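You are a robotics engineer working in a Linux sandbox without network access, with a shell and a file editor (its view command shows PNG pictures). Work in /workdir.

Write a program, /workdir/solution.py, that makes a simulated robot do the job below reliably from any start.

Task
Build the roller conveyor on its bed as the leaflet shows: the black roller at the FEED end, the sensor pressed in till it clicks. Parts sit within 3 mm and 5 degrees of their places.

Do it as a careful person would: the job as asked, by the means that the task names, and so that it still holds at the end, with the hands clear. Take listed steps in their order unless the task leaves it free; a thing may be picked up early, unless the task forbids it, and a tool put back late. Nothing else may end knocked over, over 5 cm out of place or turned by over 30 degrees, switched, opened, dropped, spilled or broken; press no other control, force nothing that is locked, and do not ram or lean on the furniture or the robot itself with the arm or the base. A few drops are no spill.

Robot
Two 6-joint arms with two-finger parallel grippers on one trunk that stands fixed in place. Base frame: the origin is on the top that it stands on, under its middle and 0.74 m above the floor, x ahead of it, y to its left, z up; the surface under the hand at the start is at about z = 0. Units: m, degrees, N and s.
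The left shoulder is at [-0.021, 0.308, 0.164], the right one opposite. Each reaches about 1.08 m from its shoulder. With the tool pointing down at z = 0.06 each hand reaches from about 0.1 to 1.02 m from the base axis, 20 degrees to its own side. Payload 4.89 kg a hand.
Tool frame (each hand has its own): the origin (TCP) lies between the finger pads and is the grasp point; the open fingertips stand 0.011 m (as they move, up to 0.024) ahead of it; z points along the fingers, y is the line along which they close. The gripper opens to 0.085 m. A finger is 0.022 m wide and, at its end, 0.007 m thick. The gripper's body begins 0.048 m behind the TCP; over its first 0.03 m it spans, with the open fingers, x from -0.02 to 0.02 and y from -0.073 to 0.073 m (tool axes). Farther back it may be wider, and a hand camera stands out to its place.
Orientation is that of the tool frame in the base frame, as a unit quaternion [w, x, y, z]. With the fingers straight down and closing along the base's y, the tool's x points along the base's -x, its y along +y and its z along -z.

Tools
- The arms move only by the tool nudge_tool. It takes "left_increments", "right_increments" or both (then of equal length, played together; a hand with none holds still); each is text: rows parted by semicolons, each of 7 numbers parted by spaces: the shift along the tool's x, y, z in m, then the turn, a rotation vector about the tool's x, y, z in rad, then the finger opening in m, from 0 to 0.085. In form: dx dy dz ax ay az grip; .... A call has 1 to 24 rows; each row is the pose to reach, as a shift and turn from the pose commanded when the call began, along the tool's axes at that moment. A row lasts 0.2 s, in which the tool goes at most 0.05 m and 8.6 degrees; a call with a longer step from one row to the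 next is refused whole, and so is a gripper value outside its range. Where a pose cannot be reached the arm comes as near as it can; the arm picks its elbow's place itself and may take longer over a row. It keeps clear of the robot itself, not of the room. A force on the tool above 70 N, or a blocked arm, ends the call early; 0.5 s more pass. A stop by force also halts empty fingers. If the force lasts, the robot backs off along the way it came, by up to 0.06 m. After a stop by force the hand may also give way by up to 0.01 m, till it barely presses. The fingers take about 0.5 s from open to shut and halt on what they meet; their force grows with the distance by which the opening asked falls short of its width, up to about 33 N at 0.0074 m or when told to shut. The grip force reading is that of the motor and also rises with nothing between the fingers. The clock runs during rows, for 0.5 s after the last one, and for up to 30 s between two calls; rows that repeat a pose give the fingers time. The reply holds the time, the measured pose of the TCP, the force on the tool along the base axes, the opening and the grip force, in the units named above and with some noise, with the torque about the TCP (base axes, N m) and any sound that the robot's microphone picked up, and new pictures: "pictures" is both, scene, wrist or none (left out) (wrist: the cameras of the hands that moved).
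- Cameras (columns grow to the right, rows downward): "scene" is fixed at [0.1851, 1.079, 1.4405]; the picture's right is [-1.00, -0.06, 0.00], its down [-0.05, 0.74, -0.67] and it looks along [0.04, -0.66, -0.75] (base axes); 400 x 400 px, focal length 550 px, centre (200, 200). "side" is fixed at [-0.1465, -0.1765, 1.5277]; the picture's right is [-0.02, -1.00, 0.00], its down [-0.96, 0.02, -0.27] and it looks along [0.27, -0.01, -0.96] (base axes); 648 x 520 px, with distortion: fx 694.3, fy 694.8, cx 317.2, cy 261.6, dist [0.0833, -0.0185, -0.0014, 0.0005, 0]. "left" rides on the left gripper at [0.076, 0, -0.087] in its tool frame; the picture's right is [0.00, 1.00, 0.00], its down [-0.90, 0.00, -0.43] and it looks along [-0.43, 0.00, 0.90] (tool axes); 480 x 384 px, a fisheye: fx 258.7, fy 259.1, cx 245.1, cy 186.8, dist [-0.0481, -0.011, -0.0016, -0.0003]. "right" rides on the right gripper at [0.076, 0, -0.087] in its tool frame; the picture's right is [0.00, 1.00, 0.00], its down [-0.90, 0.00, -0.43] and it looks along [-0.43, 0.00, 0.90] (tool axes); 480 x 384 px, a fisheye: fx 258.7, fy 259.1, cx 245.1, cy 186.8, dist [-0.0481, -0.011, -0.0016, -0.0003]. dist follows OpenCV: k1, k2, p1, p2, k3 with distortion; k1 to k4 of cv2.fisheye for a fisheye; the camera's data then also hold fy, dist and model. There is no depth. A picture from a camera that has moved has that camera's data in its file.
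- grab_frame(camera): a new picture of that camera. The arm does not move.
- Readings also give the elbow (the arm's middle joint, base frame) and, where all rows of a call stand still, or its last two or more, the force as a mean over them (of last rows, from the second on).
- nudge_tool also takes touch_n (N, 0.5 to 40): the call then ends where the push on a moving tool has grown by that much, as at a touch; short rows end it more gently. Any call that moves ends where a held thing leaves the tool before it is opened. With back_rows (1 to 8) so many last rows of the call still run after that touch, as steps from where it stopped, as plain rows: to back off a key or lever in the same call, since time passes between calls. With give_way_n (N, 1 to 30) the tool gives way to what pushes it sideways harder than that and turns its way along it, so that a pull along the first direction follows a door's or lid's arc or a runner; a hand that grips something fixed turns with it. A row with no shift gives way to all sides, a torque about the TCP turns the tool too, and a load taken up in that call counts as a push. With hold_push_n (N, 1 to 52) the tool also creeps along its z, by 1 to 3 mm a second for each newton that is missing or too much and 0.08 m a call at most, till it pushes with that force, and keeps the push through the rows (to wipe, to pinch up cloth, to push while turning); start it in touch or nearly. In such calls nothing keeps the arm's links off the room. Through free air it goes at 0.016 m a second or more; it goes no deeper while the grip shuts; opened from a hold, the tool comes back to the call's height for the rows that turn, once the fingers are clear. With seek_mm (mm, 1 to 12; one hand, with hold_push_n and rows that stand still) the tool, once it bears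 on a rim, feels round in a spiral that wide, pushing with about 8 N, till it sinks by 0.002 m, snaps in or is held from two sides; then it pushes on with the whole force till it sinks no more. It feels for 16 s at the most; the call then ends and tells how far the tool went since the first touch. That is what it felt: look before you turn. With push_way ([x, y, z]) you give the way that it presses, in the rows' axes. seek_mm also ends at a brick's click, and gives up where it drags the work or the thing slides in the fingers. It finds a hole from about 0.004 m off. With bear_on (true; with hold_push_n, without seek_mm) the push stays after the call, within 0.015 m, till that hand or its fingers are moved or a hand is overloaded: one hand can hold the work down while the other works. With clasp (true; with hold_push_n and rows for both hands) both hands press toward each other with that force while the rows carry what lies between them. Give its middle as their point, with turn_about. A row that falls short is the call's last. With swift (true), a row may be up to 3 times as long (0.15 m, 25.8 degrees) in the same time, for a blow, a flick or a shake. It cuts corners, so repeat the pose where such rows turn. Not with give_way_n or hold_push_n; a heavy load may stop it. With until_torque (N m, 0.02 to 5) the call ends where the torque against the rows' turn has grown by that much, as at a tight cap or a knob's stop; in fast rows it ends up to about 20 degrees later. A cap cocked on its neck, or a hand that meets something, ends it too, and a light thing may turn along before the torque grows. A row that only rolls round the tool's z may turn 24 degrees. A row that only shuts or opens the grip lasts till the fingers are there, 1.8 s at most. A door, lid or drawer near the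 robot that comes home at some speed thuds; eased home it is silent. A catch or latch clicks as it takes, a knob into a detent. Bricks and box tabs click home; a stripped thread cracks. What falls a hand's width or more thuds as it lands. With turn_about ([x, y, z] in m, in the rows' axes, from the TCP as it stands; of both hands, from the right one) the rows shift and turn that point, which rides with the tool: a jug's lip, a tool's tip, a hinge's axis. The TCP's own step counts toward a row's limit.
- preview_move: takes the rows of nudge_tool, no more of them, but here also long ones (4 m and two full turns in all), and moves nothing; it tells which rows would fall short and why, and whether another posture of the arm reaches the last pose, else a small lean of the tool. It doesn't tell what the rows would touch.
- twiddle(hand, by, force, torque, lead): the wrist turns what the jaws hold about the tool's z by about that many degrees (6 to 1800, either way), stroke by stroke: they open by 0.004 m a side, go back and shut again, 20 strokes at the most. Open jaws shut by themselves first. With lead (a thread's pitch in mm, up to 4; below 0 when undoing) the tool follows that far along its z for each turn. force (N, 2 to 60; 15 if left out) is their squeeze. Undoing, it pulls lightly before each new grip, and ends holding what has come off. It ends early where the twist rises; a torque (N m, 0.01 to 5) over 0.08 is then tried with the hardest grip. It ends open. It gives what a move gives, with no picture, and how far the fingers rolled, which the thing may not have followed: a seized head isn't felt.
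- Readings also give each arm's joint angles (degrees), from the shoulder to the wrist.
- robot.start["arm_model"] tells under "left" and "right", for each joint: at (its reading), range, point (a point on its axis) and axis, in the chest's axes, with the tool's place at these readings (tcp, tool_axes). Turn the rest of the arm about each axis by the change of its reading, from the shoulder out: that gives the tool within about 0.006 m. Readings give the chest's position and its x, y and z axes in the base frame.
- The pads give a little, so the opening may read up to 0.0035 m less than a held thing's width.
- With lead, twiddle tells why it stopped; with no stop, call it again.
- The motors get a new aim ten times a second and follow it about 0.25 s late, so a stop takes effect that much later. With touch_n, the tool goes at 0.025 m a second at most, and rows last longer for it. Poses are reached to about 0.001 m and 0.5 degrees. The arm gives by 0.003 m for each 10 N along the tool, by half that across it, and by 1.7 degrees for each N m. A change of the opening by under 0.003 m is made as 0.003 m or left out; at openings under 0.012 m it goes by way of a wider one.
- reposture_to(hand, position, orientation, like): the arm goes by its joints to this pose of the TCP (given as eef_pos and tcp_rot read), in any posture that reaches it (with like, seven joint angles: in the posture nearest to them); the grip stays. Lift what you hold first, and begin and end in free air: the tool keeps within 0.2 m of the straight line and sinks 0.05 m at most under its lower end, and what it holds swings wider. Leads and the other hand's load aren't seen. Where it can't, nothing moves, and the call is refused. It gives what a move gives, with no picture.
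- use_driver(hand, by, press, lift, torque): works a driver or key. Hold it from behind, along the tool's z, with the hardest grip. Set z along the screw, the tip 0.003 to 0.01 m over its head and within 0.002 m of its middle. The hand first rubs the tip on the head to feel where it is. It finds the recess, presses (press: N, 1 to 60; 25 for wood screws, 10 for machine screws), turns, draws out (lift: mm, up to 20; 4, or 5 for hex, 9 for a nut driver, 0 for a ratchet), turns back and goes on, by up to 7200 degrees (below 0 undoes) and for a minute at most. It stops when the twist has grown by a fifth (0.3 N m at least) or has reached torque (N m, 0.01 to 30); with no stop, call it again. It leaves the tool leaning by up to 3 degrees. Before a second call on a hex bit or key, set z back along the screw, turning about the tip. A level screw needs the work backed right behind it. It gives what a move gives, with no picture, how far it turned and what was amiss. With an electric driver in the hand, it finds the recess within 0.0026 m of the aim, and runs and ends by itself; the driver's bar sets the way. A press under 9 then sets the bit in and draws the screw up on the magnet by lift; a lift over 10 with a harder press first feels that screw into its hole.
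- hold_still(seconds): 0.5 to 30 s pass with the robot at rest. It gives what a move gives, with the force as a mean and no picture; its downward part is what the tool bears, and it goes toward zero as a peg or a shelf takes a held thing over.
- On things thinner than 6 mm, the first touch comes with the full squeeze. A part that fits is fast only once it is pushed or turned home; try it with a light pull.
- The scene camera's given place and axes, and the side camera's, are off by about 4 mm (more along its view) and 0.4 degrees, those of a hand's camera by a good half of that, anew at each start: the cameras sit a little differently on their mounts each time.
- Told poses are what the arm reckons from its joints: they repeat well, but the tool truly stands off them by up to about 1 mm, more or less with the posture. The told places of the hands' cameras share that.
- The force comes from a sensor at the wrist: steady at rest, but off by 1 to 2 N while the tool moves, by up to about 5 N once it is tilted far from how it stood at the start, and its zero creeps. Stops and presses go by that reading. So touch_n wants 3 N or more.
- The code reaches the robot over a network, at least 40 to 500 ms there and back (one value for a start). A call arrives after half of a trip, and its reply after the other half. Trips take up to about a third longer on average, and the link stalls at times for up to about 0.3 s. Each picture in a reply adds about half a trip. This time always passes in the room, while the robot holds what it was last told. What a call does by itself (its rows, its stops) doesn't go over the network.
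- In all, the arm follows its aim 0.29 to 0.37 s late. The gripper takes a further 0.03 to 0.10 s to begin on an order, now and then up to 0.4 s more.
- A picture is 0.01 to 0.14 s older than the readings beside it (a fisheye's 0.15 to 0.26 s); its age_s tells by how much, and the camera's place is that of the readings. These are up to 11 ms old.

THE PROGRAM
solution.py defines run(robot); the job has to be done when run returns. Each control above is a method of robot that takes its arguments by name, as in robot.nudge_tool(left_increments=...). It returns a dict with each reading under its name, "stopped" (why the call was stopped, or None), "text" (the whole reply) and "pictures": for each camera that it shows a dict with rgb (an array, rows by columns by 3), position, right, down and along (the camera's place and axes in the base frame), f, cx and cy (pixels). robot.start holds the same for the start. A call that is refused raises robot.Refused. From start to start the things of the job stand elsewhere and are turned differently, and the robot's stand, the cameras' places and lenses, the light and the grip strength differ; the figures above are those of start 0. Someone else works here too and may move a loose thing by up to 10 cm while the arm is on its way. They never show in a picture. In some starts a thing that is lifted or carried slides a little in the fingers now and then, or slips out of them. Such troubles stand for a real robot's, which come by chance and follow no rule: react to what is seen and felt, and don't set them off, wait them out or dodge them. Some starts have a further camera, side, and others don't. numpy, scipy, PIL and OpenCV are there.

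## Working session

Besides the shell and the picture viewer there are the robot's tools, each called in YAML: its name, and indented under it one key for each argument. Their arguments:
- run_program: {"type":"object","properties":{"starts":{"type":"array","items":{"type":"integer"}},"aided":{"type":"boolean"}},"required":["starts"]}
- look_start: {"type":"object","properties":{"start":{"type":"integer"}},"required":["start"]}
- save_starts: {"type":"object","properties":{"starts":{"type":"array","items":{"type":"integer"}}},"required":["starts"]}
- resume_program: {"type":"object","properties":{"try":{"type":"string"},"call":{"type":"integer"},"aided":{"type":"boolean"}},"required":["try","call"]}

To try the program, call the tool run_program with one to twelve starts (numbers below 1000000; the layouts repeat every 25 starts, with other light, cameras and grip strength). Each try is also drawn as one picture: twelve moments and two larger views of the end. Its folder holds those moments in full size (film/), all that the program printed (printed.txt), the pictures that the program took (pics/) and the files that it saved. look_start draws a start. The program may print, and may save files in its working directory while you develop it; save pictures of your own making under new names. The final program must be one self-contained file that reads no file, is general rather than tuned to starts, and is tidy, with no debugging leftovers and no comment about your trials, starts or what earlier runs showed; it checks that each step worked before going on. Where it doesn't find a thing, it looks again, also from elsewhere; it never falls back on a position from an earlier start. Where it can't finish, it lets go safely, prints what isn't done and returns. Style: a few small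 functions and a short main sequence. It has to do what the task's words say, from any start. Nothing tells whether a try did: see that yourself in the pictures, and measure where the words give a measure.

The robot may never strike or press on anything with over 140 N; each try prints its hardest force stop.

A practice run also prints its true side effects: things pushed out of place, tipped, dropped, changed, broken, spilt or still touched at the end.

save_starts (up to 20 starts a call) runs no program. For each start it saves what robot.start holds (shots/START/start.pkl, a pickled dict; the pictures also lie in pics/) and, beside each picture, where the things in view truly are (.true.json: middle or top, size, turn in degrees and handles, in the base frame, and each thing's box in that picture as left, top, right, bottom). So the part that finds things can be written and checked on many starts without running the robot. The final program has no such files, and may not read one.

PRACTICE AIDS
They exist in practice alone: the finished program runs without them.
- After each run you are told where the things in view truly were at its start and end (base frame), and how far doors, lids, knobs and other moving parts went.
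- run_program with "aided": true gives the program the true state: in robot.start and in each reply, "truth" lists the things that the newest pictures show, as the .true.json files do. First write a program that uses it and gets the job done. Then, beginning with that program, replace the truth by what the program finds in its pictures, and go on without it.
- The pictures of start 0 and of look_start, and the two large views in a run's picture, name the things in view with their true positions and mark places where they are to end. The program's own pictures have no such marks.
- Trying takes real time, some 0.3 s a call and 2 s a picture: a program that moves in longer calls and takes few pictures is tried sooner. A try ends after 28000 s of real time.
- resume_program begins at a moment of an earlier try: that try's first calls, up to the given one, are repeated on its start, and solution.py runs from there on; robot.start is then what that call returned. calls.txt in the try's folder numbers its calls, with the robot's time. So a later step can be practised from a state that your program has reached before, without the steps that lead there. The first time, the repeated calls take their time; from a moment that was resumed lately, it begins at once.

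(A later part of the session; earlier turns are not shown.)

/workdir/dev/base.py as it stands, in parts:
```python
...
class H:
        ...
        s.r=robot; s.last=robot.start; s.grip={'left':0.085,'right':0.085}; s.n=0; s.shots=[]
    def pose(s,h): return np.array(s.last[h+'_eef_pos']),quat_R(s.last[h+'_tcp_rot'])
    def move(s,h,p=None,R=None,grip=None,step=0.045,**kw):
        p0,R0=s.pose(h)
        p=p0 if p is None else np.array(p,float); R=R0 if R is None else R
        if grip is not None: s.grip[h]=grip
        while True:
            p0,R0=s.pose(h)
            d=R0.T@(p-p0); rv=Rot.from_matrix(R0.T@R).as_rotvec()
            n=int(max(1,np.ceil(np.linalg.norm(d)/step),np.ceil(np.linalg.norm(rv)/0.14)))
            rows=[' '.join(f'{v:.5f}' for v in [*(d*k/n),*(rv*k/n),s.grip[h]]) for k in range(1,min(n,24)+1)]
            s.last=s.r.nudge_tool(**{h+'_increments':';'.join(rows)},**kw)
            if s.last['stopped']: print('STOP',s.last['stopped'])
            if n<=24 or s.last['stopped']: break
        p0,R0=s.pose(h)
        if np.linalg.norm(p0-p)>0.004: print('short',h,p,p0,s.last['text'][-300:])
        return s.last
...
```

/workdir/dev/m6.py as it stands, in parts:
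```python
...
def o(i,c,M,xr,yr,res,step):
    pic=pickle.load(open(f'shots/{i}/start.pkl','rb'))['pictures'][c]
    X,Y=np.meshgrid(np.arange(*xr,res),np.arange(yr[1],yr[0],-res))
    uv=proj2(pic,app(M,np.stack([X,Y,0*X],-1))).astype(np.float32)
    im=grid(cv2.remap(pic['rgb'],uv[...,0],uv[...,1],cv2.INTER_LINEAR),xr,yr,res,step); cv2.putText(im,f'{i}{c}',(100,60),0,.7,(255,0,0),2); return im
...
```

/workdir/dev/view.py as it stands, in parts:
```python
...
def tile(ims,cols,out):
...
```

View /workdir/dev/v.png

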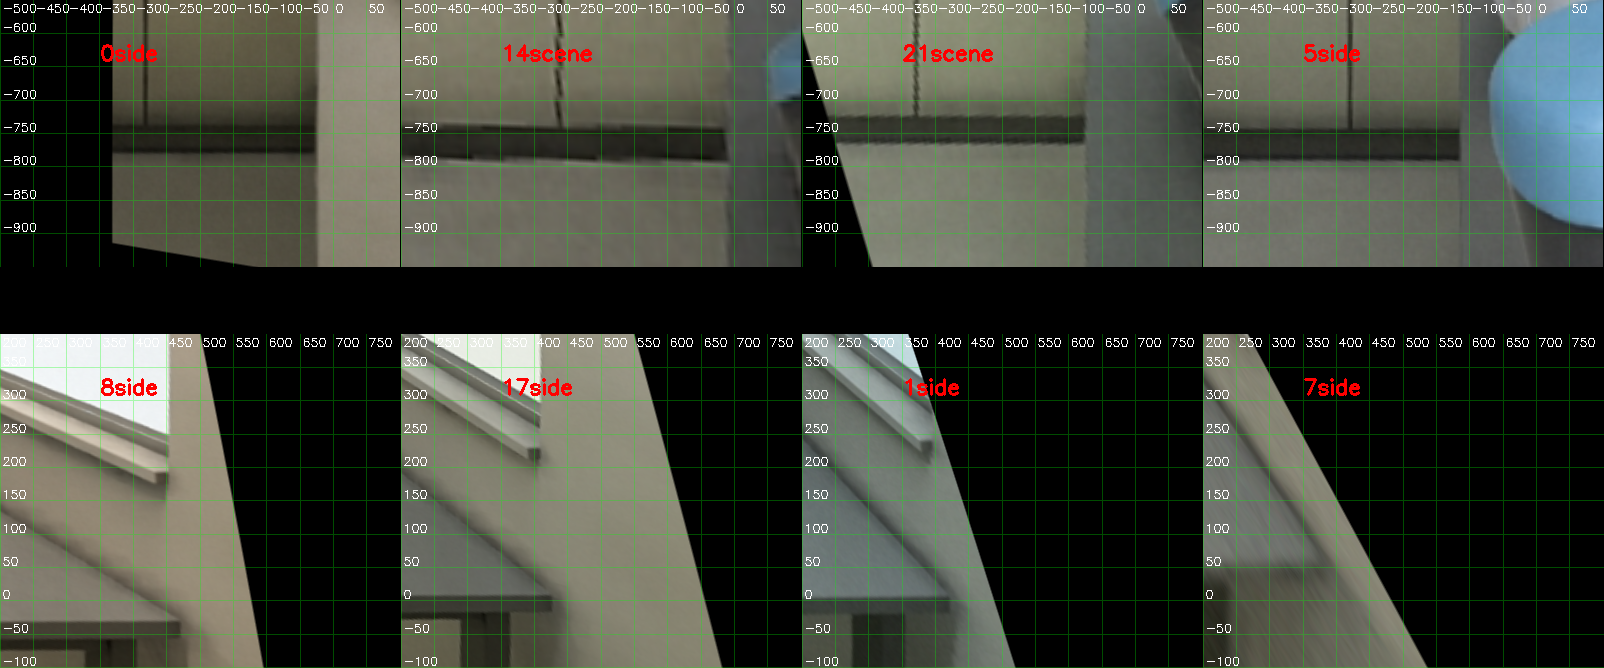

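```bash
cd /workdir
cat > src/a_geometry.py <<'E'
"""Builds the roller conveyor on its bed, in the leaflet's order.

The hand cameras find and measure every part with its 3-D model. Each part is picked, measured
again in the fingers, lowered into its seat under a force guard, released and checked.
Lengths are in metres unless a table says millimetres; poses are 4 x 4 matrices.
"""
import itertools
from dataclasses import dataclass, field

import cv2
import numpy as np
from scipy.spatial.transform import Rotation

MM = 0.001
UP = np.array([0.0, 0.0, 1.0])


class Setback(Exception):
    """A step did not work out; the part in hand is looked for and tried again."""


# ---------------------------------------------------------------- geometry

def shift(x=0.0, y=0.0, z=0.0):
    pose = np.eye(4)
    pose[:3, 3] = x, y, z
    return pose


def twist(vector):
    """The pose for a shift and a rotation vector."""
    pose = shift(*vector[:3])
    pose[:3, :3] = Rotation.from_rotvec(vector[3:]).as_matrix()
    return pose


def turn(axis, degrees):
    return twist(np.radians(degrees) * np.eye(6)["xyz".index(axis) + 3])


def inverse(pose):
    back = np.eye(4)
    back[:3, :3] = pose[:3, :3].T
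    back[:3, 3] = -pose[:3, :3].T @ pose[:3, 3]
    return back


def offset(start, goal):
    """Shift and rotation vector from one pose to another, in the first one's axes."""
    step = inverse(start) @ goal
    return np.r_[step[:3, 3], Rotation.from_matrix(step[:3, :3]).as_rotvec()]


def apply(pose, points):
    return np.asarray(points) @ pose[:3, :3].T + pose[:3, 3]


def unit(vectors):
    return vectors / (np.linalg.norm(vectors, axis=-1, keepdims=True) + 1e-12)


def lean(pose):
    """Degrees between a tool's fingers and straight down."""
    return np.degrees(np.arccos(np.clip(-pose[2, 2], -1, 1)))


def pose_error(start, goal):
    """Distance in metres and angle in degrees between two poses."""
    step = offset(start, goal)
    return np.linalg.norm(step[:3]), np.degrees(np.linalg.norm(step[3:]))


class Solids:
    """A set of boxes, each with a pose, half sizes and a rounding radius added all round."""

    def __init__(self, poses=(), halves=(), radii=()):
        self.poses = np.reshape(poses, (-1, 4, 4))
        self.halves = np.reshape(halves, (-1, 3))
        self.radii = np.reshape(radii, -1)

    def __add__(self, other):
        return Solids(np.concatenate([self.poses, other.poses]),
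                      np.concatenate([self.halves, other.halves]),
                      np.concatenate([self.radii, other.radii]))

    def __iter__(self):
        return zip(self.poses, self.halves, self.radii)

    def at(self, pose):
        return Solids(pose @ self.poses, self.halves, self.radii)

    def grown(self, margin):
        return Solids(self.poses, self.halves, self.radii + margin)

    def distance(self, points):
        """Signed distance from each point to the nearest solid."""
        nearest = np.full(np.shape(points)[:-1], 1.0)
        for pose, half, radius in self:
            over = np.abs((points - pose[:3, 3]) @ pose[:3, :3]) - half
            x, y, z = over[..., 0], over[..., 1], over[..., 2]
            outside = np.sqrt(np.maximum(x, 0) ** 2 + np.maximum(y, 0) ** 2 + np.maximum(z, 0) ** 2)
            inside = np.minimum(np.maximum(np.maximum(x, y), z), 0)
            nearest = np.minimum(nearest, outside + inside - radius)
        return nearest

    def near(self, points, reach):
        """The solids that may come within reach of the points."""
        low, high = points.reshape(-1, 3).min(0), points.reshape(-1, 3).max(0)
        extent = np.einsum("nij,nj->ni", np.abs(self.poses[:, :3, :3]), self.halves)
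        extent += self.radii[:, None] + reach
        middles = self.poses[:, :3, 3]
        keep = np.all((middles + extent > low) & (middles - extent < high), axis=1)
        return Solids(self.poses[keep], self.halves[keep], self.radii[keep])

    def hides(self, eye, points):
        """Whether a solid stands between the eye and each point."""
        hidden = np.zeros(len(points), bool)
        for pose, half, radius in self:
            start = (points - pose[:3, 3]) @ pose[:3, :3]
            way = (eye - points) @ pose[:3, :3] + 1e-12
            if radius > half[1:].max():
                hidden |= passes_rod(start, way, half[0], radius - 0.3 * MM)
            else:
                size = half + radius - 0.15 * MM
                one, two = (-size - start) / way, (size - start) / way
                enter = np.maximum(np.minimum(one, two).max(1), 0)
                hidden |= enter < np.minimum(np.maximum(one, two).min(1), 1)
        return hidden

    def skin(self, spacing):
        """Points on the faces of the boxes, and the rounding radius of each."""
        points, radii = [], []
        for pose, half, radius in self:
            ticks = [np.linspace(-h, h, int(np.ceil(2 * h / spacing)) + 1) for h in half]
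            lattice = np.stack(np.meshgrid(*ticks), -1).reshape(-1, 3)
            lattice = lattice[np.any(np.abs(lattice) > half - 1e-9, axis=1)]
            points.append(apply(pose, lattice))
            radii.append(np.full(len(lattice), radius))
        return np.concatenate(points), np.concatenate(radii)


def passes_rod(start, way, half_length, radius):
    """Whether the segments from start along way cut a rod that lies on the x axis."""
    square = np.sum(way[:, 1:] ** 2, axis=1)
    middle = -np.sum(start[:, 1:] * way[:, 1:], axis=1) / square
    miss = np.sum((start[:, 1:] + middle[:, None] * way[:, 1:]) ** 2, axis=1)
    half_chord = np.sqrt(np.maximum(radius ** 2 - miss, 0) / square)
    ends = (np.array([[-1], [1]]) * (half_length + radius / 2) - start[:, 0]) / way[:, 0]
    enter = np.maximum(np.maximum(middle - half_chord, ends.min(0)), 0)
    return enter < np.minimum(np.minimum(middle + half_chord, ends.max(0)), 1)


def blocks(*spans):
    """Boxes from (x0, x1, y0, y1, z0, z1) in millimetres."""
    spans = np.sort(np.reshape(spans, (-1, 3, 2)) * MM, axis=2)
    return Solids([shift(*middle) for middle in spans.mean(2)],
                  np.diff(spans, axis=2) / 2, np.zeros(len(spans)))


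def rod(start, end, radius):
    """A capsule between two points."""
    start, end = np.asarray(start, float), np.asarray(end, float)
    along = unit(end - start)
    across = unit(np.cross(along, np.eye(3)[np.argmin(np.abs(along))]))
    pose = shift(*(start + end) / 2)
    pose[:3, :3] = np.c_[along, across, np.cross(along, across)]
    return Solids([pose], [np.linalg.norm(end - start) / 2, 0, 0], [radius])


def joined(solids):
    return sum(solids, Solids())
E
cat > src/c_arm.py <<'E'
from a_geometry import *


# ---------------------------------------------------------------- the arms

UPPER_ARM, FOREARM, SIDE_STEP, WRIST, HAND = 0.425, 0.392, 0.134, 0.1, 0.242
WIDE_OPEN = 0.085
CAMERA = shift(0.076, 0, -0.087) @ turn("y", -25.4) @ turn("z", 90)
MAST = (rod((-0.005, 0, 0.1), (-0.18, 0, 0.78), 0.03) + rod((0, 0, 0), (0, 0, 0.06), 0.05)
        + blocks((-90, 85, -35, 35, 45, 90), (-260, -50, -110, 110, 780, 960)))
# A posture is: heading, shoulder, elbow, the tool's pitch and side tilt, and its roll.
POSTURE_RANGE = np.radians([[-165, -90, 12, -100, -72, -172], [165, 105, 161, 100, 72, 172]])
LINK_RADII = np.array([0.06, 0.06, 0.05, 0.055, 0.038, 0.04, 0.04, 0.04])
LINK_BEADS = (3, 4, 14, 4, 14, 5, 5, 6)


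def fingertip(opening):
    """How far the fingertips stand ahead of the TCP."""
    swing = 0.0376 - (WIDE_OPEN - opening) / 2
    return np.sqrt(0.05715 ** 2 - swing ** 2) - 0.0325


def finger_solids(opening):
    face, tip = opening / 2 / MM, fingertip(opening) / MM
    return blocks(*[span for s in (-1, 1) for span in (
        (-11, 11, s * face, s * (face + 7), tip - 38, tip),
        (-8, 8, s * (face + 7), s * (face + 13.5), tip - 38, tip - 6))])


def hand_solids(opening):
    """The gripper behind its fingers: linkage, palm, the camera and the box opposite it."""
    face, tip = opening / 2 / MM, fingertip(opening) / MM
    spans = [span for s in (-1, 1) for span in (
        (-19.5, 19.5, s * face, s * (face + 16), -48, tip - 38),
        (-15, 15, s * (face + 16), s * (face + 38), -48, tip - 42),
        (-15, 15, s * 42, s * max(66, face + 34), -92, -34))]
    return blocks(*spans, (-20, 20, -42, 42, -98, -48), (-56, -31, -17, 17, -120, -81),
                  (37, 98, -15, 15, -126, -98), (62, 98, -15, 15, -98, -81))


def hand_points(opening):
    """Points on the gripper, and the room that each needs."""
    fingers = finger_solids(opening).skin(0.0075)[0]
    body = hand_solids(opening).skin(0.022)[0]
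    return np.r_[fingers, body], np.r_[np.zeros(len(fingers)), np.full(len(body), 0.004)]


class Linkage:
    """Kinematics and outline of one arm, kept to its elbow-up, wrist-out postures."""

    def __init__(self, shoulder):
        self.shoulder = np.array(shoulder)
        self.foot = rod(self.shoulder * [1, 1, 0], self.shoulder * [1, 1, 0.2], 0.076)

    def forward(self, postures):
        """Tool poses, and the two ends of each link's capsule."""
        heading, lift, bend, pitch, tilt, roll = np.atleast_2d(postures).T[..., None]
        out = np.cos(heading) * [1, 0, 0] + np.sin(heading) * [0, 1, 0]
        side = np.cross(out, UP)
        upper = np.sin(lift) * out + np.cos(lift) * UP
        fore = np.sin(lift + bend) * out + np.cos(lift + bend) * UP
        ahead = np.cos(pitch) * out - np.sin(pitch) * UP
        z = np.cos(tilt) * np.cross(ahead, side) + np.sin(tilt) * side
        x = -np.cos(roll) * ahead + np.sin(roll) * np.cross(z, ahead)
        root = self.shoulder + 0 * out
        elbow = root + UPPER_ARM * upper
        wrist = elbow + FOREARM * fore
        knuckle = wrist + SIDE_STEP * side
        hub = knuckle + WRIST * ahead
        tools = np.tile(np.eye(4), (len(z), 1, 1))
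        tools[:, :3] = np.stack([x, np.cross(z, x), z, hub + HAND * z], -1)
        links = np.array([
            (root - 0.1 * UP, root + 0.02 * UP),
            (root + 0.038 * side, root + 0.158 * side),
            (root + 0.138 * side, root + 0.138 * side + 0.4 * upper),
            (elbow + 0.027 * side, elbow + 0.147 * side),
            (elbow + 0.007 * side, wrist + 0.007 * side),
            (wrist - 0.013 * side, knuckle - 0.007 * side),
            (knuckle - 0.01 * ahead, hub + 0.01 * ahead),
            (hub - 0.02 * z, hub + 0.12 * z)])
        return tools, links

    def tool(self, posture):
        return self.forward(posture)[0][0]

    def solve(self, tool):
        """The posture that puts the tool at a pose, or None."""
        x, z = tool[:3, 0], tool[:3, 2]
        hub = tool[:3, 3] - HAND * z - self.shoulder
        radius = np.hypot(*hub[:2])
        if radius < SIDE_STEP + 0.015:
            return None
        heading = np.arctan2(hub[1], hub[0]) + np.arcsin(SIDE_STEP / radius)
        out = np.array([np.cos(heading), np.sin(heading), 0])
        pitch = np.arctan2(-z @ out, -z[2])
        ahead = np.cos(pitch) * out - np.sin(pitch) * UP
        wrist = hub - WRIST * ahead
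        reach, height = wrist @ out, wrist[2]
        cosine = (reach ** 2 + height ** 2 - UPPER_ARM ** 2 - FOREARM ** 2) / (2 * UPPER_ARM * FOREARM)
        bend = np.arccos(np.clip(cosine, -1, 1))
        lift = np.arctan2(reach, height) - np.arctan2(FOREARM * np.sin(bend),
                                                      UPPER_ARM + FOREARM * np.cos(bend))
        tilt = np.arcsin(np.clip(z @ np.cross(out, UP), -1, 1))
        roll = np.arctan2(x @ np.cross(z, ahead), -x @ ahead)
        posture = np.array([heading, lift, bend, pitch, tilt, roll])
        return posture if np.all((POSTURE_RANGE[0] < posture) & (posture < POSTURE_RANGE[1])) else None

    def solids(self, posture, opening):
        tools, links = self.forward(posture)
        return (joined(rod(*ends[:, 0], radius) for ends, radius in zip(links, LINK_RADII))
                + self.foot + (hand_solids(opening) + finger_solids(opening)).at(tools[0]))

    def self_gap(self, links, beads, hand, room):
        """For each posture, the gap from the wrist and hand to the rest of the arm."""
        first = sum(LINK_BEADS[:5])
        points = np.concatenate([beads[:, first:], hand], axis=1)
        room = np.r_[np.repeat(LINK_RADII, LINK_BEADS)[first:], room]
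        gap = (self.foot.distance(points) - room).min(1)
        for index in (0, 1, 2, 4):
            skip = sum(LINK_BEADS[5:7]) if index == 4 else 0
            start, end = links[index][:, :, None]
            way, rest = end - start, points[:, skip:] - start
            share = np.clip(np.sum(rest * way, -1) / np.sum(way * way, -1), 0, 1)
            distance = np.linalg.norm(rest - share[..., None] * way, axis=-1)
            gap = np.minimum(gap, (distance - room[skip:]).min(1) - LINK_RADII[index])
        return gap


def link_beads(links):
    """Sphere centres strung along the links, for each posture."""
    return np.concatenate([np.linspace(*ends, count, axis=1) for ends, count in zip(links, LINK_BEADS)], axis=1)
E
cat > solution.py <<'E'
import sys; sys.path[:0]=['/workdir/dev','/workdir/src']
from c_arm import *
from base import H, quat_R
import pickle,re
def run(robot):
    h=H(robot)
    L={s:Linkage(np.add(robot.start['arm_model'][s]['point'][0],robot.start['chest position'])) for s in('left','right')}
    def tool(s):
        p,R=h.pose(s); M=shift(*p); M[:3,:3]=R; return M
    for s in L: print(s,np.degrees(L[s].solve(tool(s))).round(2),h.last[s+'_joint angles'])
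    rng=np.random.default_rng(0); out=[]
    def gaps(s,Q,other):
        tools,links=L[s].forward(Q); beads=link_beads(links); P,room=hand_points(0.085)
        hand=P@tools[:,:3,:3].transpose(0,2,1)+tools[:,None,:3,3]
        allp=np.concatenate([beads,hand],1); rr=np.r_[np.repeat(LINK_RADII,LINK_BEADS),room]
        return np.c_[L[s].self_gap(links,beads,hand,room),(MAST.distance(allp)-rr).min(1),(other.distance(allp)-rr).min(1)]
    for s,o,N,cen,rad in [('left','right',130,(0.06,0.42),(0.1,0.24)),('right','left',60,(0.06,0.42),(0.1,0.3)),('right','left',40,(0,0),(0.05,0.2))]:
        q0=L[s].solve(tool(s)); other=L[o].solids(L[o].solve(tool(o)),0.085); n=0
        while n<N:
            a=rng.uniform(-1.7,1.7); r=rng.uniform(*rad)
            G=shift(cen[0]+r*np.cos(a),cen[1]+r*np.sin(a),rng.uniform(0.03,0.15))@turn('z',rng.uniform(0,360))@turn('y',180+rng.uniform(0,50))@turn('z',rng.uniform(0,360))
            q=L[s].solve(G)
            if q is None: continue
            Q=q0+(q-q0)*np.linspace(0,1,200)[:,None]; g=gaps(s,Q,other).min(1)
            if g.min()>0.0: continue
            k=np.argmax(g<0.04); k2=np.argmax(g<-0.03) if g.min()<-0.03 else 199
            if k<10: continue
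            Q=np.r_[np.linspace(Q[0],Q[k],7)[1:],np.linspace(Q[k],Q[k2],19)[1:]]
            rows=';'.join(' '.join(f'{v:.5f}' for v in [*offset(tool(s),t),0.085]) for t in L[s].forward(Q)[0])
            try: txt=robot.preview_move(**{s+'_increments':rows})['text']
            except robot.Refused as e: txt='REF '+str(e)
            out.append((s,Q,gaps(s,Q,other),txt)); n+=1
    pickle.dump(out,open('prev.pkl','wb'))
E
```

```text
(no output)
```

run_program:
  starts: [13]

```text
start 13: the program ran to its end; ended at 117 s after 230 calls; force stops 0; side effects: none; picture: runs/006_start13/film.png
truly, at the start (base frame, m): side frame middle [0.413, -0.363, 0.039], turned -103.0 degrees; guide rail middle [0.293, -0.386, 0.008], turned 81.0 degrees; side frame middle [0.466, -0.375, 0.039], turned -103.0 degrees; guide rail middle [0.162, -0.249, 0.008], turned 89.0 degrees; drive roller middle [0.228, 0.255, 0.018], turned -74.0 degrees; roller middle [0.239, 0.216, 0.018], turned -74.0 degrees; roller middle [0.25, 0.178, 0.018], turned -74.0 degrees; roller middle [0.418, 0.49, 0.012], turned 56.0 degrees; roller middle [0.206, 0.332, 0.018], turned -74.0 degrees; roller middle [0.217, 0.293, 0.018], turned -74.0 degrees; sensor arch middle [0.563, 0.278, 0.058], turned 15.0 degrees; end stop middle [0.452, 0.091, 0.044], turned 30.0 degrees; counting sensor middle [0.444, 0.179, 0.012], turned -95.0 degrees; leaflet middle [0.635, -0.086, 0.133], turned -89.0 degrees; frame rack middle [0.44, -0.369, 0.009], turned -103.0 degrees; arch stand middle [0.41, 0.315, 0.009], turned 0.0 degrees
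truly, at the end (base frame, m): side frame middle [0.413, -0.363, 0.039], turned -103.0 degrees; guide rail middle [0.293, -0.386, 0.008], turned 81.0 degrees; side frame middle [0.466, -0.375, 0.039], turned -103.0 degrees; guide rail middle [0.162, -0.249, 0.008], turned 89.0 degrees; drive roller middle [0.228, 0.255, 0.018], turned -74.0 degrees; roller middle [0.239, 0.216, 0.018], turned -74.0 degrees; roller middle [0.25, 0.178, 0.018], turned -74.0 degrees; roller middle [0.418, 0.49, 0.012], turned 56.0 degrees; roller middle [0.206, 0.332, 0.018], turned -74.0 degrees; roller middle [0.217, 0.293, 0.018], turned -74.0 degrees; sensor arch middle [0.563, 0.278, 0.058], turned 15.0 degrees; end stop middle [0.452, 0.091, 0.044], turned 30.0 degrees; counting sensor middle [0.444, 0.179, 0.012], turned -95.0 degrees; leaflet middle [0.635, -0.086, 0.133], turned -89.0 degrees; frame rack middle [0.44, -0.369, 0.009], turned -103.0 degrees; arch stand middle [0.41, 0.315, 0.009], turned 0.0 degrees
left [ 2.4  11.07 81.57  0.    0.   -2.4 ] [-2.4, 11.1, 0.0, 81.6, 92.7, 90.0, -2.4]
right [ 38.14  -3.58  97.04   0.     0.   -38.14] [6.0, -3.6, 0.0, 97.1, 93.5, 90.0, 6.0]
```

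```bash
cd /workdir; python3 - <<'E'
s=open('src/c_arm.py').read()
s=s.replace("""        self.shoulder = np.array(shoulder)
""","""        self.shoulder = np.array(shoulder)
        self.mirror = np.sign(shoulder[1])
""")
s=s.replace("""        side = np.cross(out, UP)
        upper""","""        side = self.mirror * np.cross(out, UP)
        upper""")
s=s.replace("z = np.cos(tilt) * np.cross(ahead, side) + np.sin(tilt) * side","z = np.cos(tilt) * self.mirror * np.cross(ahead, side) + np.sin(tilt) * side")
s=s.replace("+ np.arcsin(SIDE_STEP / radius)","+ self.mirror * np.arcsin(SIDE_STEP / radius)")
s=s.replace("np.clip(z @ np.cross(out, UP), -1, 1)","np.clip(self.mirror * z @ np.cross(out, UP), -1, 1)")
open('src/c_arm.py','w').write(s)
E
sed -i "s/('left','right',130/('left','right',100/" solution.py
```

```text
(no output)
```

run_program:
  starts: [13]

```text
start 13: the program ran to its end; ended at 104 s after 200 calls; force stops 0; side effects: none; picture: runs/007_start13/film.png
truly, at the start (base frame, m): side frame middle [0.413, -0.363, 0.039], turned -103.0 degrees; guide rail middle [0.293, -0.386, 0.008], turned 81.0 degrees; side frame middle [0.466, -0.375, 0.039], turned -103.0 degrees; guide rail middle [0.162, -0.249, 0.008], turned 89.0 degrees; drive roller middle [0.228, 0.255, 0.018], turned -74.0 degrees; roller middle [0.239, 0.216, 0.018], turned -74.0 degrees; roller middle [0.25, 0.178, 0.018], turned -74.0 degrees; roller middle [0.418, 0.49, 0.012], turned 56.0 degrees; roller middle [0.206, 0.332, 0.018], turned -74.0 degrees; roller middle [0.217, 0.293, 0.018], turned -74.0 degrees; sensor arch middle [0.563, 0.278, 0.058], turned 15.0 degrees; end stop middle [0.452, 0.091, 0.044], turned 30.0 degrees; counting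 sensor middle [0.444, 0.179, 0.012], turned -95.0 degrees; leaflet middle [0.635, -0.086, 0.133], turned -89.0 degrees; frame rack middle [0.44, -0.369, 0.009], turned -103.0 degrees; arch stand middle [0.41, 0.315, 0.009], turned 0.0 degrees
truly, at the end (base frame, m): side frame middle [0.413, -0.363, 0.039], turned -103.0 degrees; guide rail middle [0.293, -0.386, 0.008], turned 81.0 degrees; side frame middle [0.466, -0.375, 0.039], turned -103.0 degrees; guide rail middle [0.162, -0.249, 0.008], turned 89.0 degrees; drive roller middle [0.228, 0.255, 0.018], turned -74.0 degrees; roller middle [0.239, 0.216, 0.018], turned -74.0 degrees; roller middle [0.25, 0.178, 0.018], turned -74.0 degrees; roller middle [0.418, 0.49, 0.012], turned 56.0 degrees; roller middle [0.206, 0.332, 0.018], turned -74.0 degrees; roller middle [0.217, 0.293, 0.018], turned -74.0 degrees; sensor arch middle [0.563, 0.278, 0.058], turned 15.0 degrees; end stop middle [0.452, 0.091, 0.044], turned 30.0 degrees; counting sensor middle [0.444, 0.179, 0.012], turned -95.0 degrees; leaflet middle [0.635, -0.086, 0.133], turned -89.0 degrees; frame rack middle [0.44, -0.369, 0.009], turned -103.0 degrees; arch stand middle [0.41, 0.315, 0.009], turned 0.0 degrees
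left [ 2.4  11.07 81.57  0.    0.   -2.4 ] [-2.4, 11.1, 0.0, 81.6, 92.7, 90.0, -2.4]
right [ 5.97 -3.58 97.04  0.    0.   -5.97] [6.0, -3.6, 0.0, 97.1, 93.5, 90.0, 6.0]
```

```bash
cd /workdir; cat > dev/prev.py <<'E'
import pickle,re,numpy as np,collections
out=pickle.load(open('runs/007_start13/prev.pkl','rb'))
D=collections.defaultdict(list)
for s,Q,g,t in out:
    m=re.search(r'\(row (\d+): ([^;]*);',t)
    if not m:
        D[(s,'ok' if 'every' in t else t[:60],int(g.min(0).argmin()))].append(round(g.min()*1000)); continue
    k=int(m.group(1))-1
    D[(s,m.group(2),int(g[k].argmin()))].append(round(g[k].min()*1000))
for k,v in D.items(): print(k,sorted(v))
E
python3 dev/prev.py
```

```text
('left', "the arm would meet the robot's body", 0) [-11, -6, -6, -3, -3, 0, 1, 1, 1, 2, 3, 3, 3, 4, 4, 4, 4, 4, 5, 5, 5, 5, 6, 6, 6, 6, 7, 7, 7, 7, 7, 7, 7, 8, 8, 9, 9, 9, 9, 9, 9, 10, 11, 11, 11, 11, 11, 11, 12, 12, 12, 12, 12, 13, 14, 14, 14, 14, 15, 16, 16, 16, 17, 17, 18, 18, 19, 19, 19, 19, 20, 21, 21, 21, 21, 22, 22, 22, 23, 24, 27, 31, 33, 38, 38, 39, 39]
('left', "the arm would meet the robot's body", 1) [-18, -11, -6, 7, 8, 15]
('left', 'joint 6 at its end (1 is at the shoulder)', 0) [40, 40, 83]
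('left', 'ok', 0) [-8, -3, -3]
('left', 'joint 6 at its end (1 is at the shoulder)', 1) [4]
('right', 'the arm would meet the other arm', 2) [-12, -10, -9, -7, -7, -7, -6, -6, -6, -6, -5, -5, -5, -5, -5, -5, -5, -4, -3, -3, -2, -2, -2, -1, -1, -1, -1, 0, 0, 0, 0, 1, 1, 2, 2, 2, 2, 3, 3, 3, 5, 5, 5, 6, 6, 6, 7, 8, 8, 8, 8, 9, 9, 9, 9, 10, 11, 11, 11, 15, 16]
('right', 'the arm would meet the other arm', 1) [-15, 5]
('right', 'joint 6 at its end (1 is at the shoulder)', 2) [21, 37, 38, 38, 39, 39, 39, 39, 39]
('right', "the arm would meet the robot's body", 1) [-26, -22, -19, -18, -18, -17, -16, -15, -15, -11, -10, -10, -7, -5]
('right', 'joint 6 at its end (1 is at the shoulder)', 1) [2, 8, 10, 37]
('right', 'ok', 1) [-21, -17, -13, -7, -6, -3, -2, -1]
('right', 'ok', 2) [-5]
('right', "the arm would meet the robot's body", 0) [4]
```

```bash
cd /workdir
sed -i 's/\[\[-165, -90, 12, -100, -72, -172\], \[165, 105, 161, 100, 72, 172\]\]/[[-160, -90, 14, -100, -72, -166], [160, 105, 158, 100, 72, 166]]/' src/c_arm.py
cat > src/d_motion.py <<'E'
from c_arm import *


class Slipped(Setback):
    """The part left the fingers."""


def between(start, goal, count):
    """Poses along the straight way from one pose to another, without the first."""
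    step = offset(start, goal)
    return [start @ twist(step * k / count) for k in range(1, count + 1)]


def densify(waypoints):
    """Postures along straight joint moves through the waypoints."""
    legs = [np.linspace(a, b, int(np.abs((b - a) * [1.6, 1.6, 1.2, 0.8, 0.8, 0.4]).max() / 0.035) + 2)[1:]
            for a, b in itertools.pairwise(waypoints)]
    return np.concatenate([waypoints[:1], *legs])


def rows_along(tools, stride=0.04):
    """Poses along a path, spaced for the robot's rows and eased at both ends."""
    errors = np.array([pose_error(a, b) for a, b in itertools.pairwise(tools)])
    clock = np.r_[0, np.cumsum(np.maximum(errors[:, 0] / stride, errors[:, 1] / 7.5) + 1e-6)]
    pace = np.ones(int(np.ceil(clock[-1])) + 2)
    pace[[0, -1]] = 0.5
    rows = []
    for time in np.cumsum(pace) / pace.sum() * clock[-1]:
        k = min(np.searchsorted(clock, time), len(clock) - 1) - 1
        share = (time - clock[k]) / (clock[k + 1] - clock[k])
        rows.append(tools[k] @ twist(offset(tools[k], tools[k + 1]) * share))
    return rows


class Arm(Linkage):
    """One arm: its readings, its moves and its camera."""

    def __init__(self, robot, side):
        super().__init__(np.add(robot.start["arm_model"][side]["point"][0], robot.start["chest position"]))
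        self.robot, self.side = robot, side
        self.other = None
        self.grip = WIDE_OPEN
        self.load = None
        self.camera_error = np.eye(4)
        self.read(robot.start)
        self.mount = inverse(self.pose) @ told_pose(robot.start["pictures"][side])

    def read(self, reply):
        w, x, y, z = reply[self.side + "_tcp_rot"]
        self.pose = shift(*reply[self.side + "_eef_pos"])
        self.pose[:3, :3] = Rotation.from_quat([x, y, z, w]).as_matrix()
        self.opening = reply[self.side + "_grip_width"]
        self.force = np.array(reply[self.side + "_ft_force"])
        self.torque = np.array(reply[self.side + "_wrist_torque"])
        self.text = reply["text"]

    @property
    def posture(self):
        return self.solve(self.pose, strict=False)

    def body(self, posture=None):
        posture = self.posture if posture is None else posture
        return self.solids(posture, self.opening)

    def rows(self, poses):
        return {self.side + "_increments": ";".join(
            " ".join(f"{value:.5f}" for value in (*offset(self.pose, pose), self.grip)) for pose in poses)}

    def follow(self, poses, **guards):
        """Runs through the poses and settles; tells why it stopped early, or None."""
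        poses = [*poses, poses[-1], poses[-1]]
        size = int(np.ceil(len(poses) / np.ceil(len(poses) / 24)))
        for first in range(0, len(poses), size):
            batch = poses[first:first + size]
            reply = self.robot.nudge_tool(**self.rows(batch), **guards)
            self.read(reply)
            if reply["stopped"]:
                return reply["stopped"]
            if pose_error(self.pose, batch[-1])[0] > 0.012:
                return "fell short"
            if first + size < len(poses):
                self.pose = batch[-1]
        return None

    def glide(self, goal, **guards):
        """A straight move."""
        return self.follow(rows_along([self.pose, goal], stride=0.025), **guards)

    def set_grip(self, opening):
        self.grip = float(np.clip(opening, 0, WIDE_OPEN))
        self.follow([self.pose] * 2)

    def reaches(self, poses):
        """Asks the robot whether it would follow a path from where it stands."""
        picks = np.unique(np.linspace(0, len(poses) - 1, 24).round().astype(int))
        try:
            reply = self.robot.preview_move(**self.rows([poses[k] for k in picks]))
        except self.robot.Refused:
            return False
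        return "fall short" not in reply["text"]

    def gaps(self, postures, obstacles, opening, load=None, others=None):
        """For each posture, the gaps to the robot itself and to the obstacles."""
        tools, links = self.forward(postures)
        points, room = hand_points(round(opening, 3))
        if load is not None:
            extra, extra_room = load.skin(0.02)
            points, room = np.r_[points, extra], np.r_[room, extra_room]
        hand = points @ tools[:, :3, :3].transpose(0, 2, 1) + tools[:, None, :3, 3]
        beads = link_beads(links)
        own = self.self_gap(links, beads, hand, room)
        first = LINK_BEADS[0]
        groups = (beads[:, first:], np.repeat(LINK_RADII, LINK_BEADS)[first:]), (hand, room)
        others = MAST + (self.other.body() if others is None else others)
        free = np.ones(len(tools))
        for points, room in groups:
            own = np.minimum(own, (others.near(points, 0.12).distance(points) - room).min(1))
            free = np.minimum(free, (obstacles.near(points, 0.04 + room.max()).distance(points) - room).min(1))
        return own, free

    def raised(self, tool, height, way):
        """The posture with the tool drawn along a way until it is at that height, or None."""
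        rise = max(height - tool[2, 3], 0) / max(way[2], 0.5)
        return self.solve(shift(*way * rise) @ tool)

    def detours(self, goal, height):
        """Lists of postures to pass on the way to a goal, the plainest first."""
        if pose_error(self.pose, goal)[0] < 0.09:
            yield []
        ends = [[self.raised(tool, level, way) for level in (height, height + 0.1)
                 for way in (UP, -tool[:3, 2])] for tool in (self.pose, goal)]
        ends = [[posture for posture in end if posture is not None] for end in ends]
        yield from (list(pair) for pair in itertools.product(*ends))
        yield []
        random = np.random.default_rng(0)
        middle = (self.posture + self.solve(goal)) / 2
        for _ in range(120):
            via = np.clip(middle + random.normal(size=6) * [0.4, 0.3, 0.4, 0.4, 0.3, 0.8], *POSTURE_RANGE)
            first, last = ([end[random.integers(len(end))]] if end and random.random() < 0.8 else [] for end in ends)
            yield [*first, via, *last]

    def route(self, goal, obstacles, then=()):
        """Tool poses of a clear way to a goal, from which the poses in then can be reached too."""
        end = self.solve(goal)
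        if end is None:
            return None
        load = self.load and self.load.solids_in_hand()
        own, free = self.gaps([self.posture, end], obstacles, self.opening, load)
        if own[1] < 0.003 or free[1] < 0.002:
            return None
        hanging = max(-apply(goal, load.skin(0.1)[0])[:, 2].min() + goal[2, 3], 0.03) if load else 0.03
        refusals = 0
        for vias in self.detours(goal, 0.15 + hanging):
            path = densify([self.posture, *vias, end])
            tools = self.forward(path)[0]
            from_ends = [np.linalg.norm(tools[:, :3, 3] - tools[k, :3, 3], axis=1) * 0.15 - 0.002 for k in (0, -1)]
            needs = [np.minimum(np.minimum(gap[0] + from_ends[0], gap[1] + from_ends[1]), 0.022) for gap in (own, free)]
            if all(np.all(gap >= need[::stride]) for stride in (5, 1) for gap, need in
                   zip(self.gaps(path[::stride], obstacles, self.opening, load), needs)):
                if self.reaches([*rows_along(tools, 0.1), *then]):
                    return list(tools)
                refusals += 1
                if refusals == 3:
                    break
        return None

    def travel(self, goal, obstacles, then=()):
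        """Goes to a pose round the obstacles; tells whether there was a way."""
        tools = self.route(goal, obstacles, then)
        if tools is None:
            return False
        stopped = self.follow(rows_along([self.pose, *tools[1:]]))
        if stopped:
            raise Setback(f"the {self.side} arm stopped on its way: {stopped}")
        return True

    def aimed(self, eye, target, heading=0.0):
        """The tool pose that puts the camera at eye, facing a target, the fingers toward a heading."""
        along = unit(np.subtract(target, eye))
        right = unit(np.cross(turn("z", heading)[:3, 0], along))
        camera = shift(*eye)
        camera[:3, :3] = np.c_[right, np.cross(along, right), along]
        return camera @ inverse(self.mount)


def told_pose(picture):
    pose = shift(*picture["position"])
    pose[:3, :3] = Rotation.from_matrix(np.c_[picture["right"], picture["down"], picture["along"]]).as_matrix()
    return pose
E
python3 - <<'E'
s=open('/workdir/src/c_arm.py').read()
s=s.replace('''    def solve(self, tool):
        """The posture that puts the tool at a pose, or None."""''','''    def solve(self, tool, strict=True):
        """The posture that puts the tool at a pose; if strict, None where it is out of range."""''')
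s=s.replace('''        if radius < SIDE_STEP + 0.015:
            return None
''','''        if strict and radius < SIDE_STEP + 0.015:
            return None
''')
s=s.replace("np.arcsin(SIDE_STEP / radius)","np.arcsin(min(SIDE_STEP / radius, 1))")
s=s.replace('''        return posture if np.all((POSTURE_RANGE[0] < posture) & (posture < POSTURE_RANGE[1])) else None''','''        within = np.all((POSTURE_RANGE[0] < posture) & (posture < POSTURE_RANGE[1]))
        return posture if within or not strict else None''')
s=s.replace('''CAMERA = shift(0.076, 0, -0.087) @ turn("y", -25.4) @ turn("z", 90)\n''','')
s=s.replace("def hand_points(opening):","@functools.cache\ndef hand_points(opening):")
open('/workdir/src/c_arm.py','w').write(s)
s=open('/workdir/src/a_geometry.py').read()
s=s.replace("import itertools\n","import functools\nimport itertools\n")
open('/workdir/src/a_geometry.py','w').write(s)
E
python3 - <<'E'
import sys,pickle; sys.path[:0]=['/workdir/src']
from d_motion import *
class R: pass
M=[]
for i in range(25):
    r=R(); r.start=pickle.load(open(f'/workdir/shots/{i}/start.pkl','rb'))
    for s in('left','right'):
        a=Arm(r,s); M.append(offset(shift(0.076, 0, -0.087) @ turn("y", -25.4) @ turn("z", 90),a.mount))
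print(np.mean(M,0)*1000,np.std(M,0)*1000, a.shoulder)
E
cat > solution.py <<'E'
import sys; sys.path[:0]=['/workdir/dev','/workdir/src']
from d_motion import *
import pickle
def run(robot):
    A={s:Arm(robot,s) for s in('left','right')}; A['left'].other=A['right']; A['right'].other=A['left']
    room=blocks((-500,900,-1000,1200,-50,135),(680,900,-1000,1200,0,1500),(-500,900,-900,-640,0,1500),(560,700,-600,400,0,220))
    shots=[]
    def snap(a,tag):
        r=robot.grab_frame(camera=a.side); shots.append(dict(pic=r['pictures'][a.side],side=a.side,tag=tag,truth=r.get('truth'),poses={s:(b.pose,b.opening) for s,b in A.items()}))
    def stations(a,y):
        for dx in (0.21,-0.09):
            ok=a.travel(a.aimed((0.38,y*a.mirror,0.45),(0.38+dx,y*a.mirror,0)),room)
            if ok: snap(a,f'{y} {dx}')
            else: print('no way',a.side,y,dx)
    for a in A.values(): a.glide(shift(0,0,0.36-a.pose[2,3])@a.pose)
    order=sorted(A.values(),key=lambda a:abs(a.pose[1,3]))
    stations(order[1],0.52)
    stations(order[0],0.16); stations(order[0],0.52)
    stations(order[1],0.16)
    pickle.dump(dict(start=robot.start,shots=shots),open('survey.pkl','wb'))
E
```

```text
[-0.01527605  0.28013796  0.09753147 -1.49030171  0.15275909 -0.13168484] [0.43466932 0.34759048 0.22977841 1.09148862 1.02869041 0.96291555] [ 0.0599 -0.4199  0.1641]
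```

run_program:
  starts: [0,3,21]
  aided: true

```text
start 0: the program ran to its end; ended at 4 s after 2 calls; force stops 0; side effects: none; picture: runs/008_start0/film.png
truly, at the start (base frame, m): side frame middle [0.405, -0.608, 0.039], turned -99.0 degrees; guide rail middle [0.046, -0.587, 0.008], turned -51.0 degrees; side frame middle [0.459, -0.616, 0.039], turned -99.0 degrees; guide rail middle [0.305, -0.56, 0.008], turned -91.0 degrees; drive roller middle [0.232, 0.045, 0.018], turned -87.0 degrees; roller middle [0.234, 0.006, 0.018], turned -87.0 degrees; roller middle [0.236, -0.034, 0.018], turned -87.0 degrees; roller middle [0.295, 0.286, 0.012], turned -31.0 degrees; roller middle [0.147, 0.126, 0.015], turned 103.0 degrees; roller middle [0.23, 0.085, 0.018], turned -87.0 degrees; sensor arch middle [0.38, 0.229, 0.062], turned 12.0 degrees; end stop middle [0.454, -0.132, 0.044], turned -34.0 degrees; counting sensor middle [0.367, -0.03, 0.012], turned 36.0 degrees; leaflet middle [0.618, -0.165, 0.133], turned -88.0 degrees; slotted block middle [0.454, -0.132, 0.009], turned -34.0 degrees; frame rack middle [0.432, -0.612, 0.009], turned -99.0 degrees
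truly, at the end (base frame, m): side frame middle [0.405, -0.608, 0.039], turned -99.0 degrees; guide rail middle [0.046, -0.587, 0.008], turned -51.0 degrees; side frame middle [0.459, -0.616, 0.039], turned -99.0 degrees; guide rail middle [0.305, -0.56, 0.008], turned -91.0 degrees; drive roller middle [0.232, 0.045, 0.018], turned -87.0 degrees; roller middle [0.234, 0.006, 0.018], turned -87.0 degrees; roller middle [0.236, -0.034, 0.018], turned -87.0 degrees; roller middle [0.295, 0.286, 0.012], turned -31.0 degrees; roller middle [0.147, 0.126, 0.015], turned 103.0 degrees; roller middle [0.23, 0.085, 0.018], turned -87.0 degrees; sensor arch middle [0.38, 0.229, 0.062], turned 12.0 degrees; end stop middle [0.454, -0.132, 0.044], turned -34.0 degrees; counting sensor middle [0.367, -0.03, 0.012], turned 36.0 degrees; leaflet middle [0.618, -0.165, 0.133], turned -88.0 degrees; frame rack middle [0.432, -0.612, 0.009], turned -99.0 degrees; slotted block middle [0.454, -0.132, 0.009], turned -34.0 degrees
no way right 0.52 0.21
no way right 0.52 -0.09
no way left 0.16 0.21
no way left 0.16 -0.09
no way left 0.52 0.21
no way left 0.52 -0.09
no way right 0.16 0.21
no way right 0.16 -0.09

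start 3: the program ran to its end; ended at 5 s after 2 calls; force stops 0; side effects: none; picture: runs/008_start3/film.png
truly, at the start (base frame, m): side frame middle [0.386, -0.353, 0.039], turned -113.0 degrees; guide rail middle [0.134, -0.069, 0.008], turned 62.0 degrees; side frame middle [0.436, -0.375, 0.039], turned -113.0 degrees; guide rail middle [0.228, -0.362, 0.008], turned -60.0 degrees; drive roller middle [0.23, 0.252, 0.018], turned -83.0 degrees; roller middle [0.235, 0.212, 0.018], turned -83.0 degrees; roller middle [0.24, 0.173, 0.018], turned -83.0 degrees; roller middle [0.273, 0.466, 0.012], turned -36.0 degrees; roller middle [0.22, 0.331, 0.018], turned -83.0 degrees; roller middle [0.225, 0.292, 0.018], turned -83.0 degrees; sensor arch middle [0.478, 0.36, 0.013], turned -10.0 degrees; end stop middle [0.45, 0.044, 0.044], turned 11.0 degrees; counting sensor middle [0.435, 0.222, 0.012], turned 3.0 degrees; leaflet middle [0.627, 0.038, 0.133], turned -91.0 degrees; slotted block middle [0.45, 0.044, 0.009], turned 11.0 degrees; arch stand middle [0.384, 0.358, 0.009], turned -10.0 degrees
truly, at the end (base frame, m): side frame middle [0.386, -0.353, 0.039], turned -113.0 degrees; guide rail middle [0.134, -0.069, 0.008], turned 62.0 degrees; side frame middle [0.436, -0.375, 0.039], turned -113.0 degrees; guide rail middle [0.228, -0.362, 0.008], turned -60.0 degrees; drive roller middle [0.23, 0.252, 0.018], turned -83.0 degrees; roller middle [0.235, 0.212, 0.018], turned -83.0 degrees; roller middle [0.24, 0.173, 0.018], turned -83.0 degrees; roller middle [0.273, 0.466, 0.012], turned -36.0 degrees; roller middle [0.22, 0.331, 0.018], turned -83.0 degrees; roller middle [0.225, 0.292, 0.018], turned -83.0 degrees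; sensor arch middle [0.478, 0.36, 0.013], turned -10.0 degrees; end stop middle [0.45, 0.044, 0.044], turned 11.0 degrees; counting sensor middle [0.435, 0.222, 0.012], turned 3.0 degrees; leaflet middle [0.627, 0.038, 0.133], turned -91.0 degrees; slotted block middle [0.45, 0.044, 0.009], turned 11.0 degrees; frame rack middle [0.411, -0.364, 0.009], turned -113.0 degrees
no way right 0.52 0.21
no way right 0.52 -0.09
no way left 0.16 0.21
no way left 0.16 -0.09
no way left 0.52 0.21
no way left 0.52 -0.09
no way right 0.16 0.21
no way right 0.16 -0.09

start 21: the program ran to its end; ended at 5 s after 2 calls; force stops 0; side effects: none; picture: runs/008_start21/film.png
truly, at the start (base frame, m): side frame middle [0.354, -0.267, 0.039], turned -90.0 degrees; guide rail middle [-0.018, -0.178, 0.008], turned -63.0 degrees; side frame middle [0.408, -0.267, 0.039], turned -90.0 degrees; guide rail middle [0.094, -0.213, 0.008], turned 81.0 degrees; drive roller middle [0.216, 0.357, 0.018], turned -92.0 degrees; roller middle [0.215, 0.317, 0.018], turned -92.0 degrees; roller middle [0.214, 0.277, 0.018], turned -92.0 degrees; roller middle [0.073, 0.558, 0.012], turned -133.0 degrees; roller middle [0.219, 0.437, 0.018], turned -92.0 degrees; roller middle [0.218, 0.397, 0.018], turned -92.0 degrees; sensor arch middle [0.427, 0.365, 0.058], turned -28.0 degrees; end stop middle [0.413, 0.119, 0.044], turned -10.0 degrees; counting sensor middle [0.409, 0.213, 0.012], turned 47.0 degrees; leaflet middle [0.559, 0.004, 0.133], turned -89.0 degrees; slotted block middle [0.413, 0.119, 0.009], turned -10.0 degrees; frame rack middle [0.381, -0.267, 0.009], turned -90.0 degrees
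truly, at the end (base frame, m): side frame middle [0.354, -0.267, 0.039], turned -90.0 degrees; guide rail middle [-0.018, -0.178, 0.008], turned -63.0 degrees; side frame middle [0.408, -0.267, 0.039], turned -90.0 degrees; guide rail middle [0.094, -0.213, 0.008], turned 81.0 degrees; drive roller middle [0.216, 0.357, 0.018], turned -92.0 degrees; roller middle [0.215, 0.317, 0.018], turned -92.0 degrees; roller middle [0.214, 0.277, 0.018], turned -92.0 degrees; roller middle [0.073, 0.558, 0.012], turned -133.0 degrees; roller middle [0.219, 0.437, 0.018], turned -92.0 degrees; roller middle [0.218, 0.397, 0.018], turned -92.0 degrees; sensor arch middle [0.427, 0.365, 0.058], turned -28.0 degrees; end stop middle [0.413, 0.119, 0.044], turned -10.0 degrees; counting sensor middle [0.409, 0.213, 0.012], turned 47.0 degrees; leaflet middle [0.559, 0.004, 0.133], turned -89.0 degrees; slotted block middle [0.413, 0.119, 0.009], turned -10.0 degrees
no way left 0.52 0.21
no way left 0.52 -0.09
no way right 0.16 0.21
no way right 0.16 -0.09
no way right 0.52 0.21
no way right 0.52 -0.09
no way left 0.16 0.21
no way left 0.16 -0.09
```

```bash
cd /workdir; cat > dev/mock.py <<'E'
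import sys,pickle,copy; sys.path[:0]=['/workdir/src']
from a_geometry import *
class Mock:
    class Refused(Exception): pass
    def __init__(s,i):
        s.start=pickle.load(open(f'/workdir/shots/{i}/start.pkl','rb')); s.r={k:v for k,v in s.start.items() if k!='pictures'}; s.P={}; s.calls=0; s.rows=0
        for h in('left','right'):
            w,x,y,z=s.r[h+'_tcp_rot']; M=shift(*s.r[h+'_eef_pos']); M[:3,:3]=Rotation.from_quat([x,y,z,w]).as_matrix(); s.P[h]=M
    def nudge_tool(s,left_increments=None,right_increments=None,**kw):
        s.calls+=1
        for h,t in(('left',left_increments),('right',right_increments)):
            if t is None: continue
            R=np.array([[float(v) for v in r.split()] for r in t.split(';')]); assert len(R)<=24; s.rows+=len(R)
            prev=np.eye(4)
            for r in R:
                d,a=pose_error(prev,twist(r[:6])); assert d<=0.05 and a<=8.6,(d,a); prev=twist(r[:6])
            M=s.P[h]=s.P[h]@prev; x,y,z,w=Rotation.from_matrix(M[:3,:3]).as_quat()
            s.r.update({h+'_eef_pos':list(M[:3,3]),h+'_tcp_rot':[w,x,y,z],h+'_grip_width':R[-1,6]})
        return dict(s.r,stopped=None,pictures={})
    def preview_move(s,**kw): return {'text':'every row is in reach'}
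    def hold_still(s,seconds): return dict(s.r,stopped=None,pictures={})
    def grab_frame(s,camera):
        p=dict(s.start['pictures'][camera]); C=s.P[camera]@shift(0.076, 0, -0.087) @ turn("y", -25.4) @ turn("z", 90)
        p.update(position=C[:3,3],right=C[:3,0],down=C[:3,1],along=C[:3,2]); return {'pictures':{camera:p}}
E
sed -i 's/room=blocks((-500,900,-1000,1200,-50,135)/room=blocks((-500,900,-1000,1200,-50,50)/' solution.py
mkdir -p /tmp/w; cd /tmp/w; time python3 - <<'E'
import sys; sys.path[:0]=['/workdir','/workdir/dev']
from mock import Mock
import solution
for i in range(25):
    m=Mock(i); solution.run(m); print(i,m.calls,m.rows,end=' | ')
E
```

```text
no way right 0.52 -0.09
0 9 89 | no way right 0.52 -0.09
1 9 89 | no way right 0.52 -0.09
2 9 85 | no way right 0.52 -0.09
3 9 89 | no way right 0.52 -0.09
4 9 89 | no way right 0.52 -0.09
5 9 91 | no way right 0.52 -0.09
6 9 89 | no way right 0.52 -0.09
7 9 84 | no way right 0.52 -0.09
8 9 96 | no way right 0.52 -0.09
9 9 85 | no way right 0.52 -0.09
10 9 87 | no way right 0.52 -0.09
11 9 91 | no way right 0.52 -0.09
12 9 93 | no way right 0.52 -0.09
13 9 86 | no way right 0.52 -0.09
14 9 91 | no way right 0.52 -0.09
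15 9 88 | no way right 0.52 -0.09
16 9 89 | no way right 0.52 -0.09
17 9 92 | no way right 0.52 -0.09
18 9 86 | no way right 0.52 -0.09
19 9 90 | no way right 0.52 -0.09
20 9 86 | no way right 0.52 -0.09
21 9 93 | no way right 0.52 -0.09
22 9 87 | no way right 0.52 -0.09
23 9 86 | no way right 0.52 -0.09
24 9 89 | 
real	0m4.335s
user	0m4.259s
sys	0m0.137s
```

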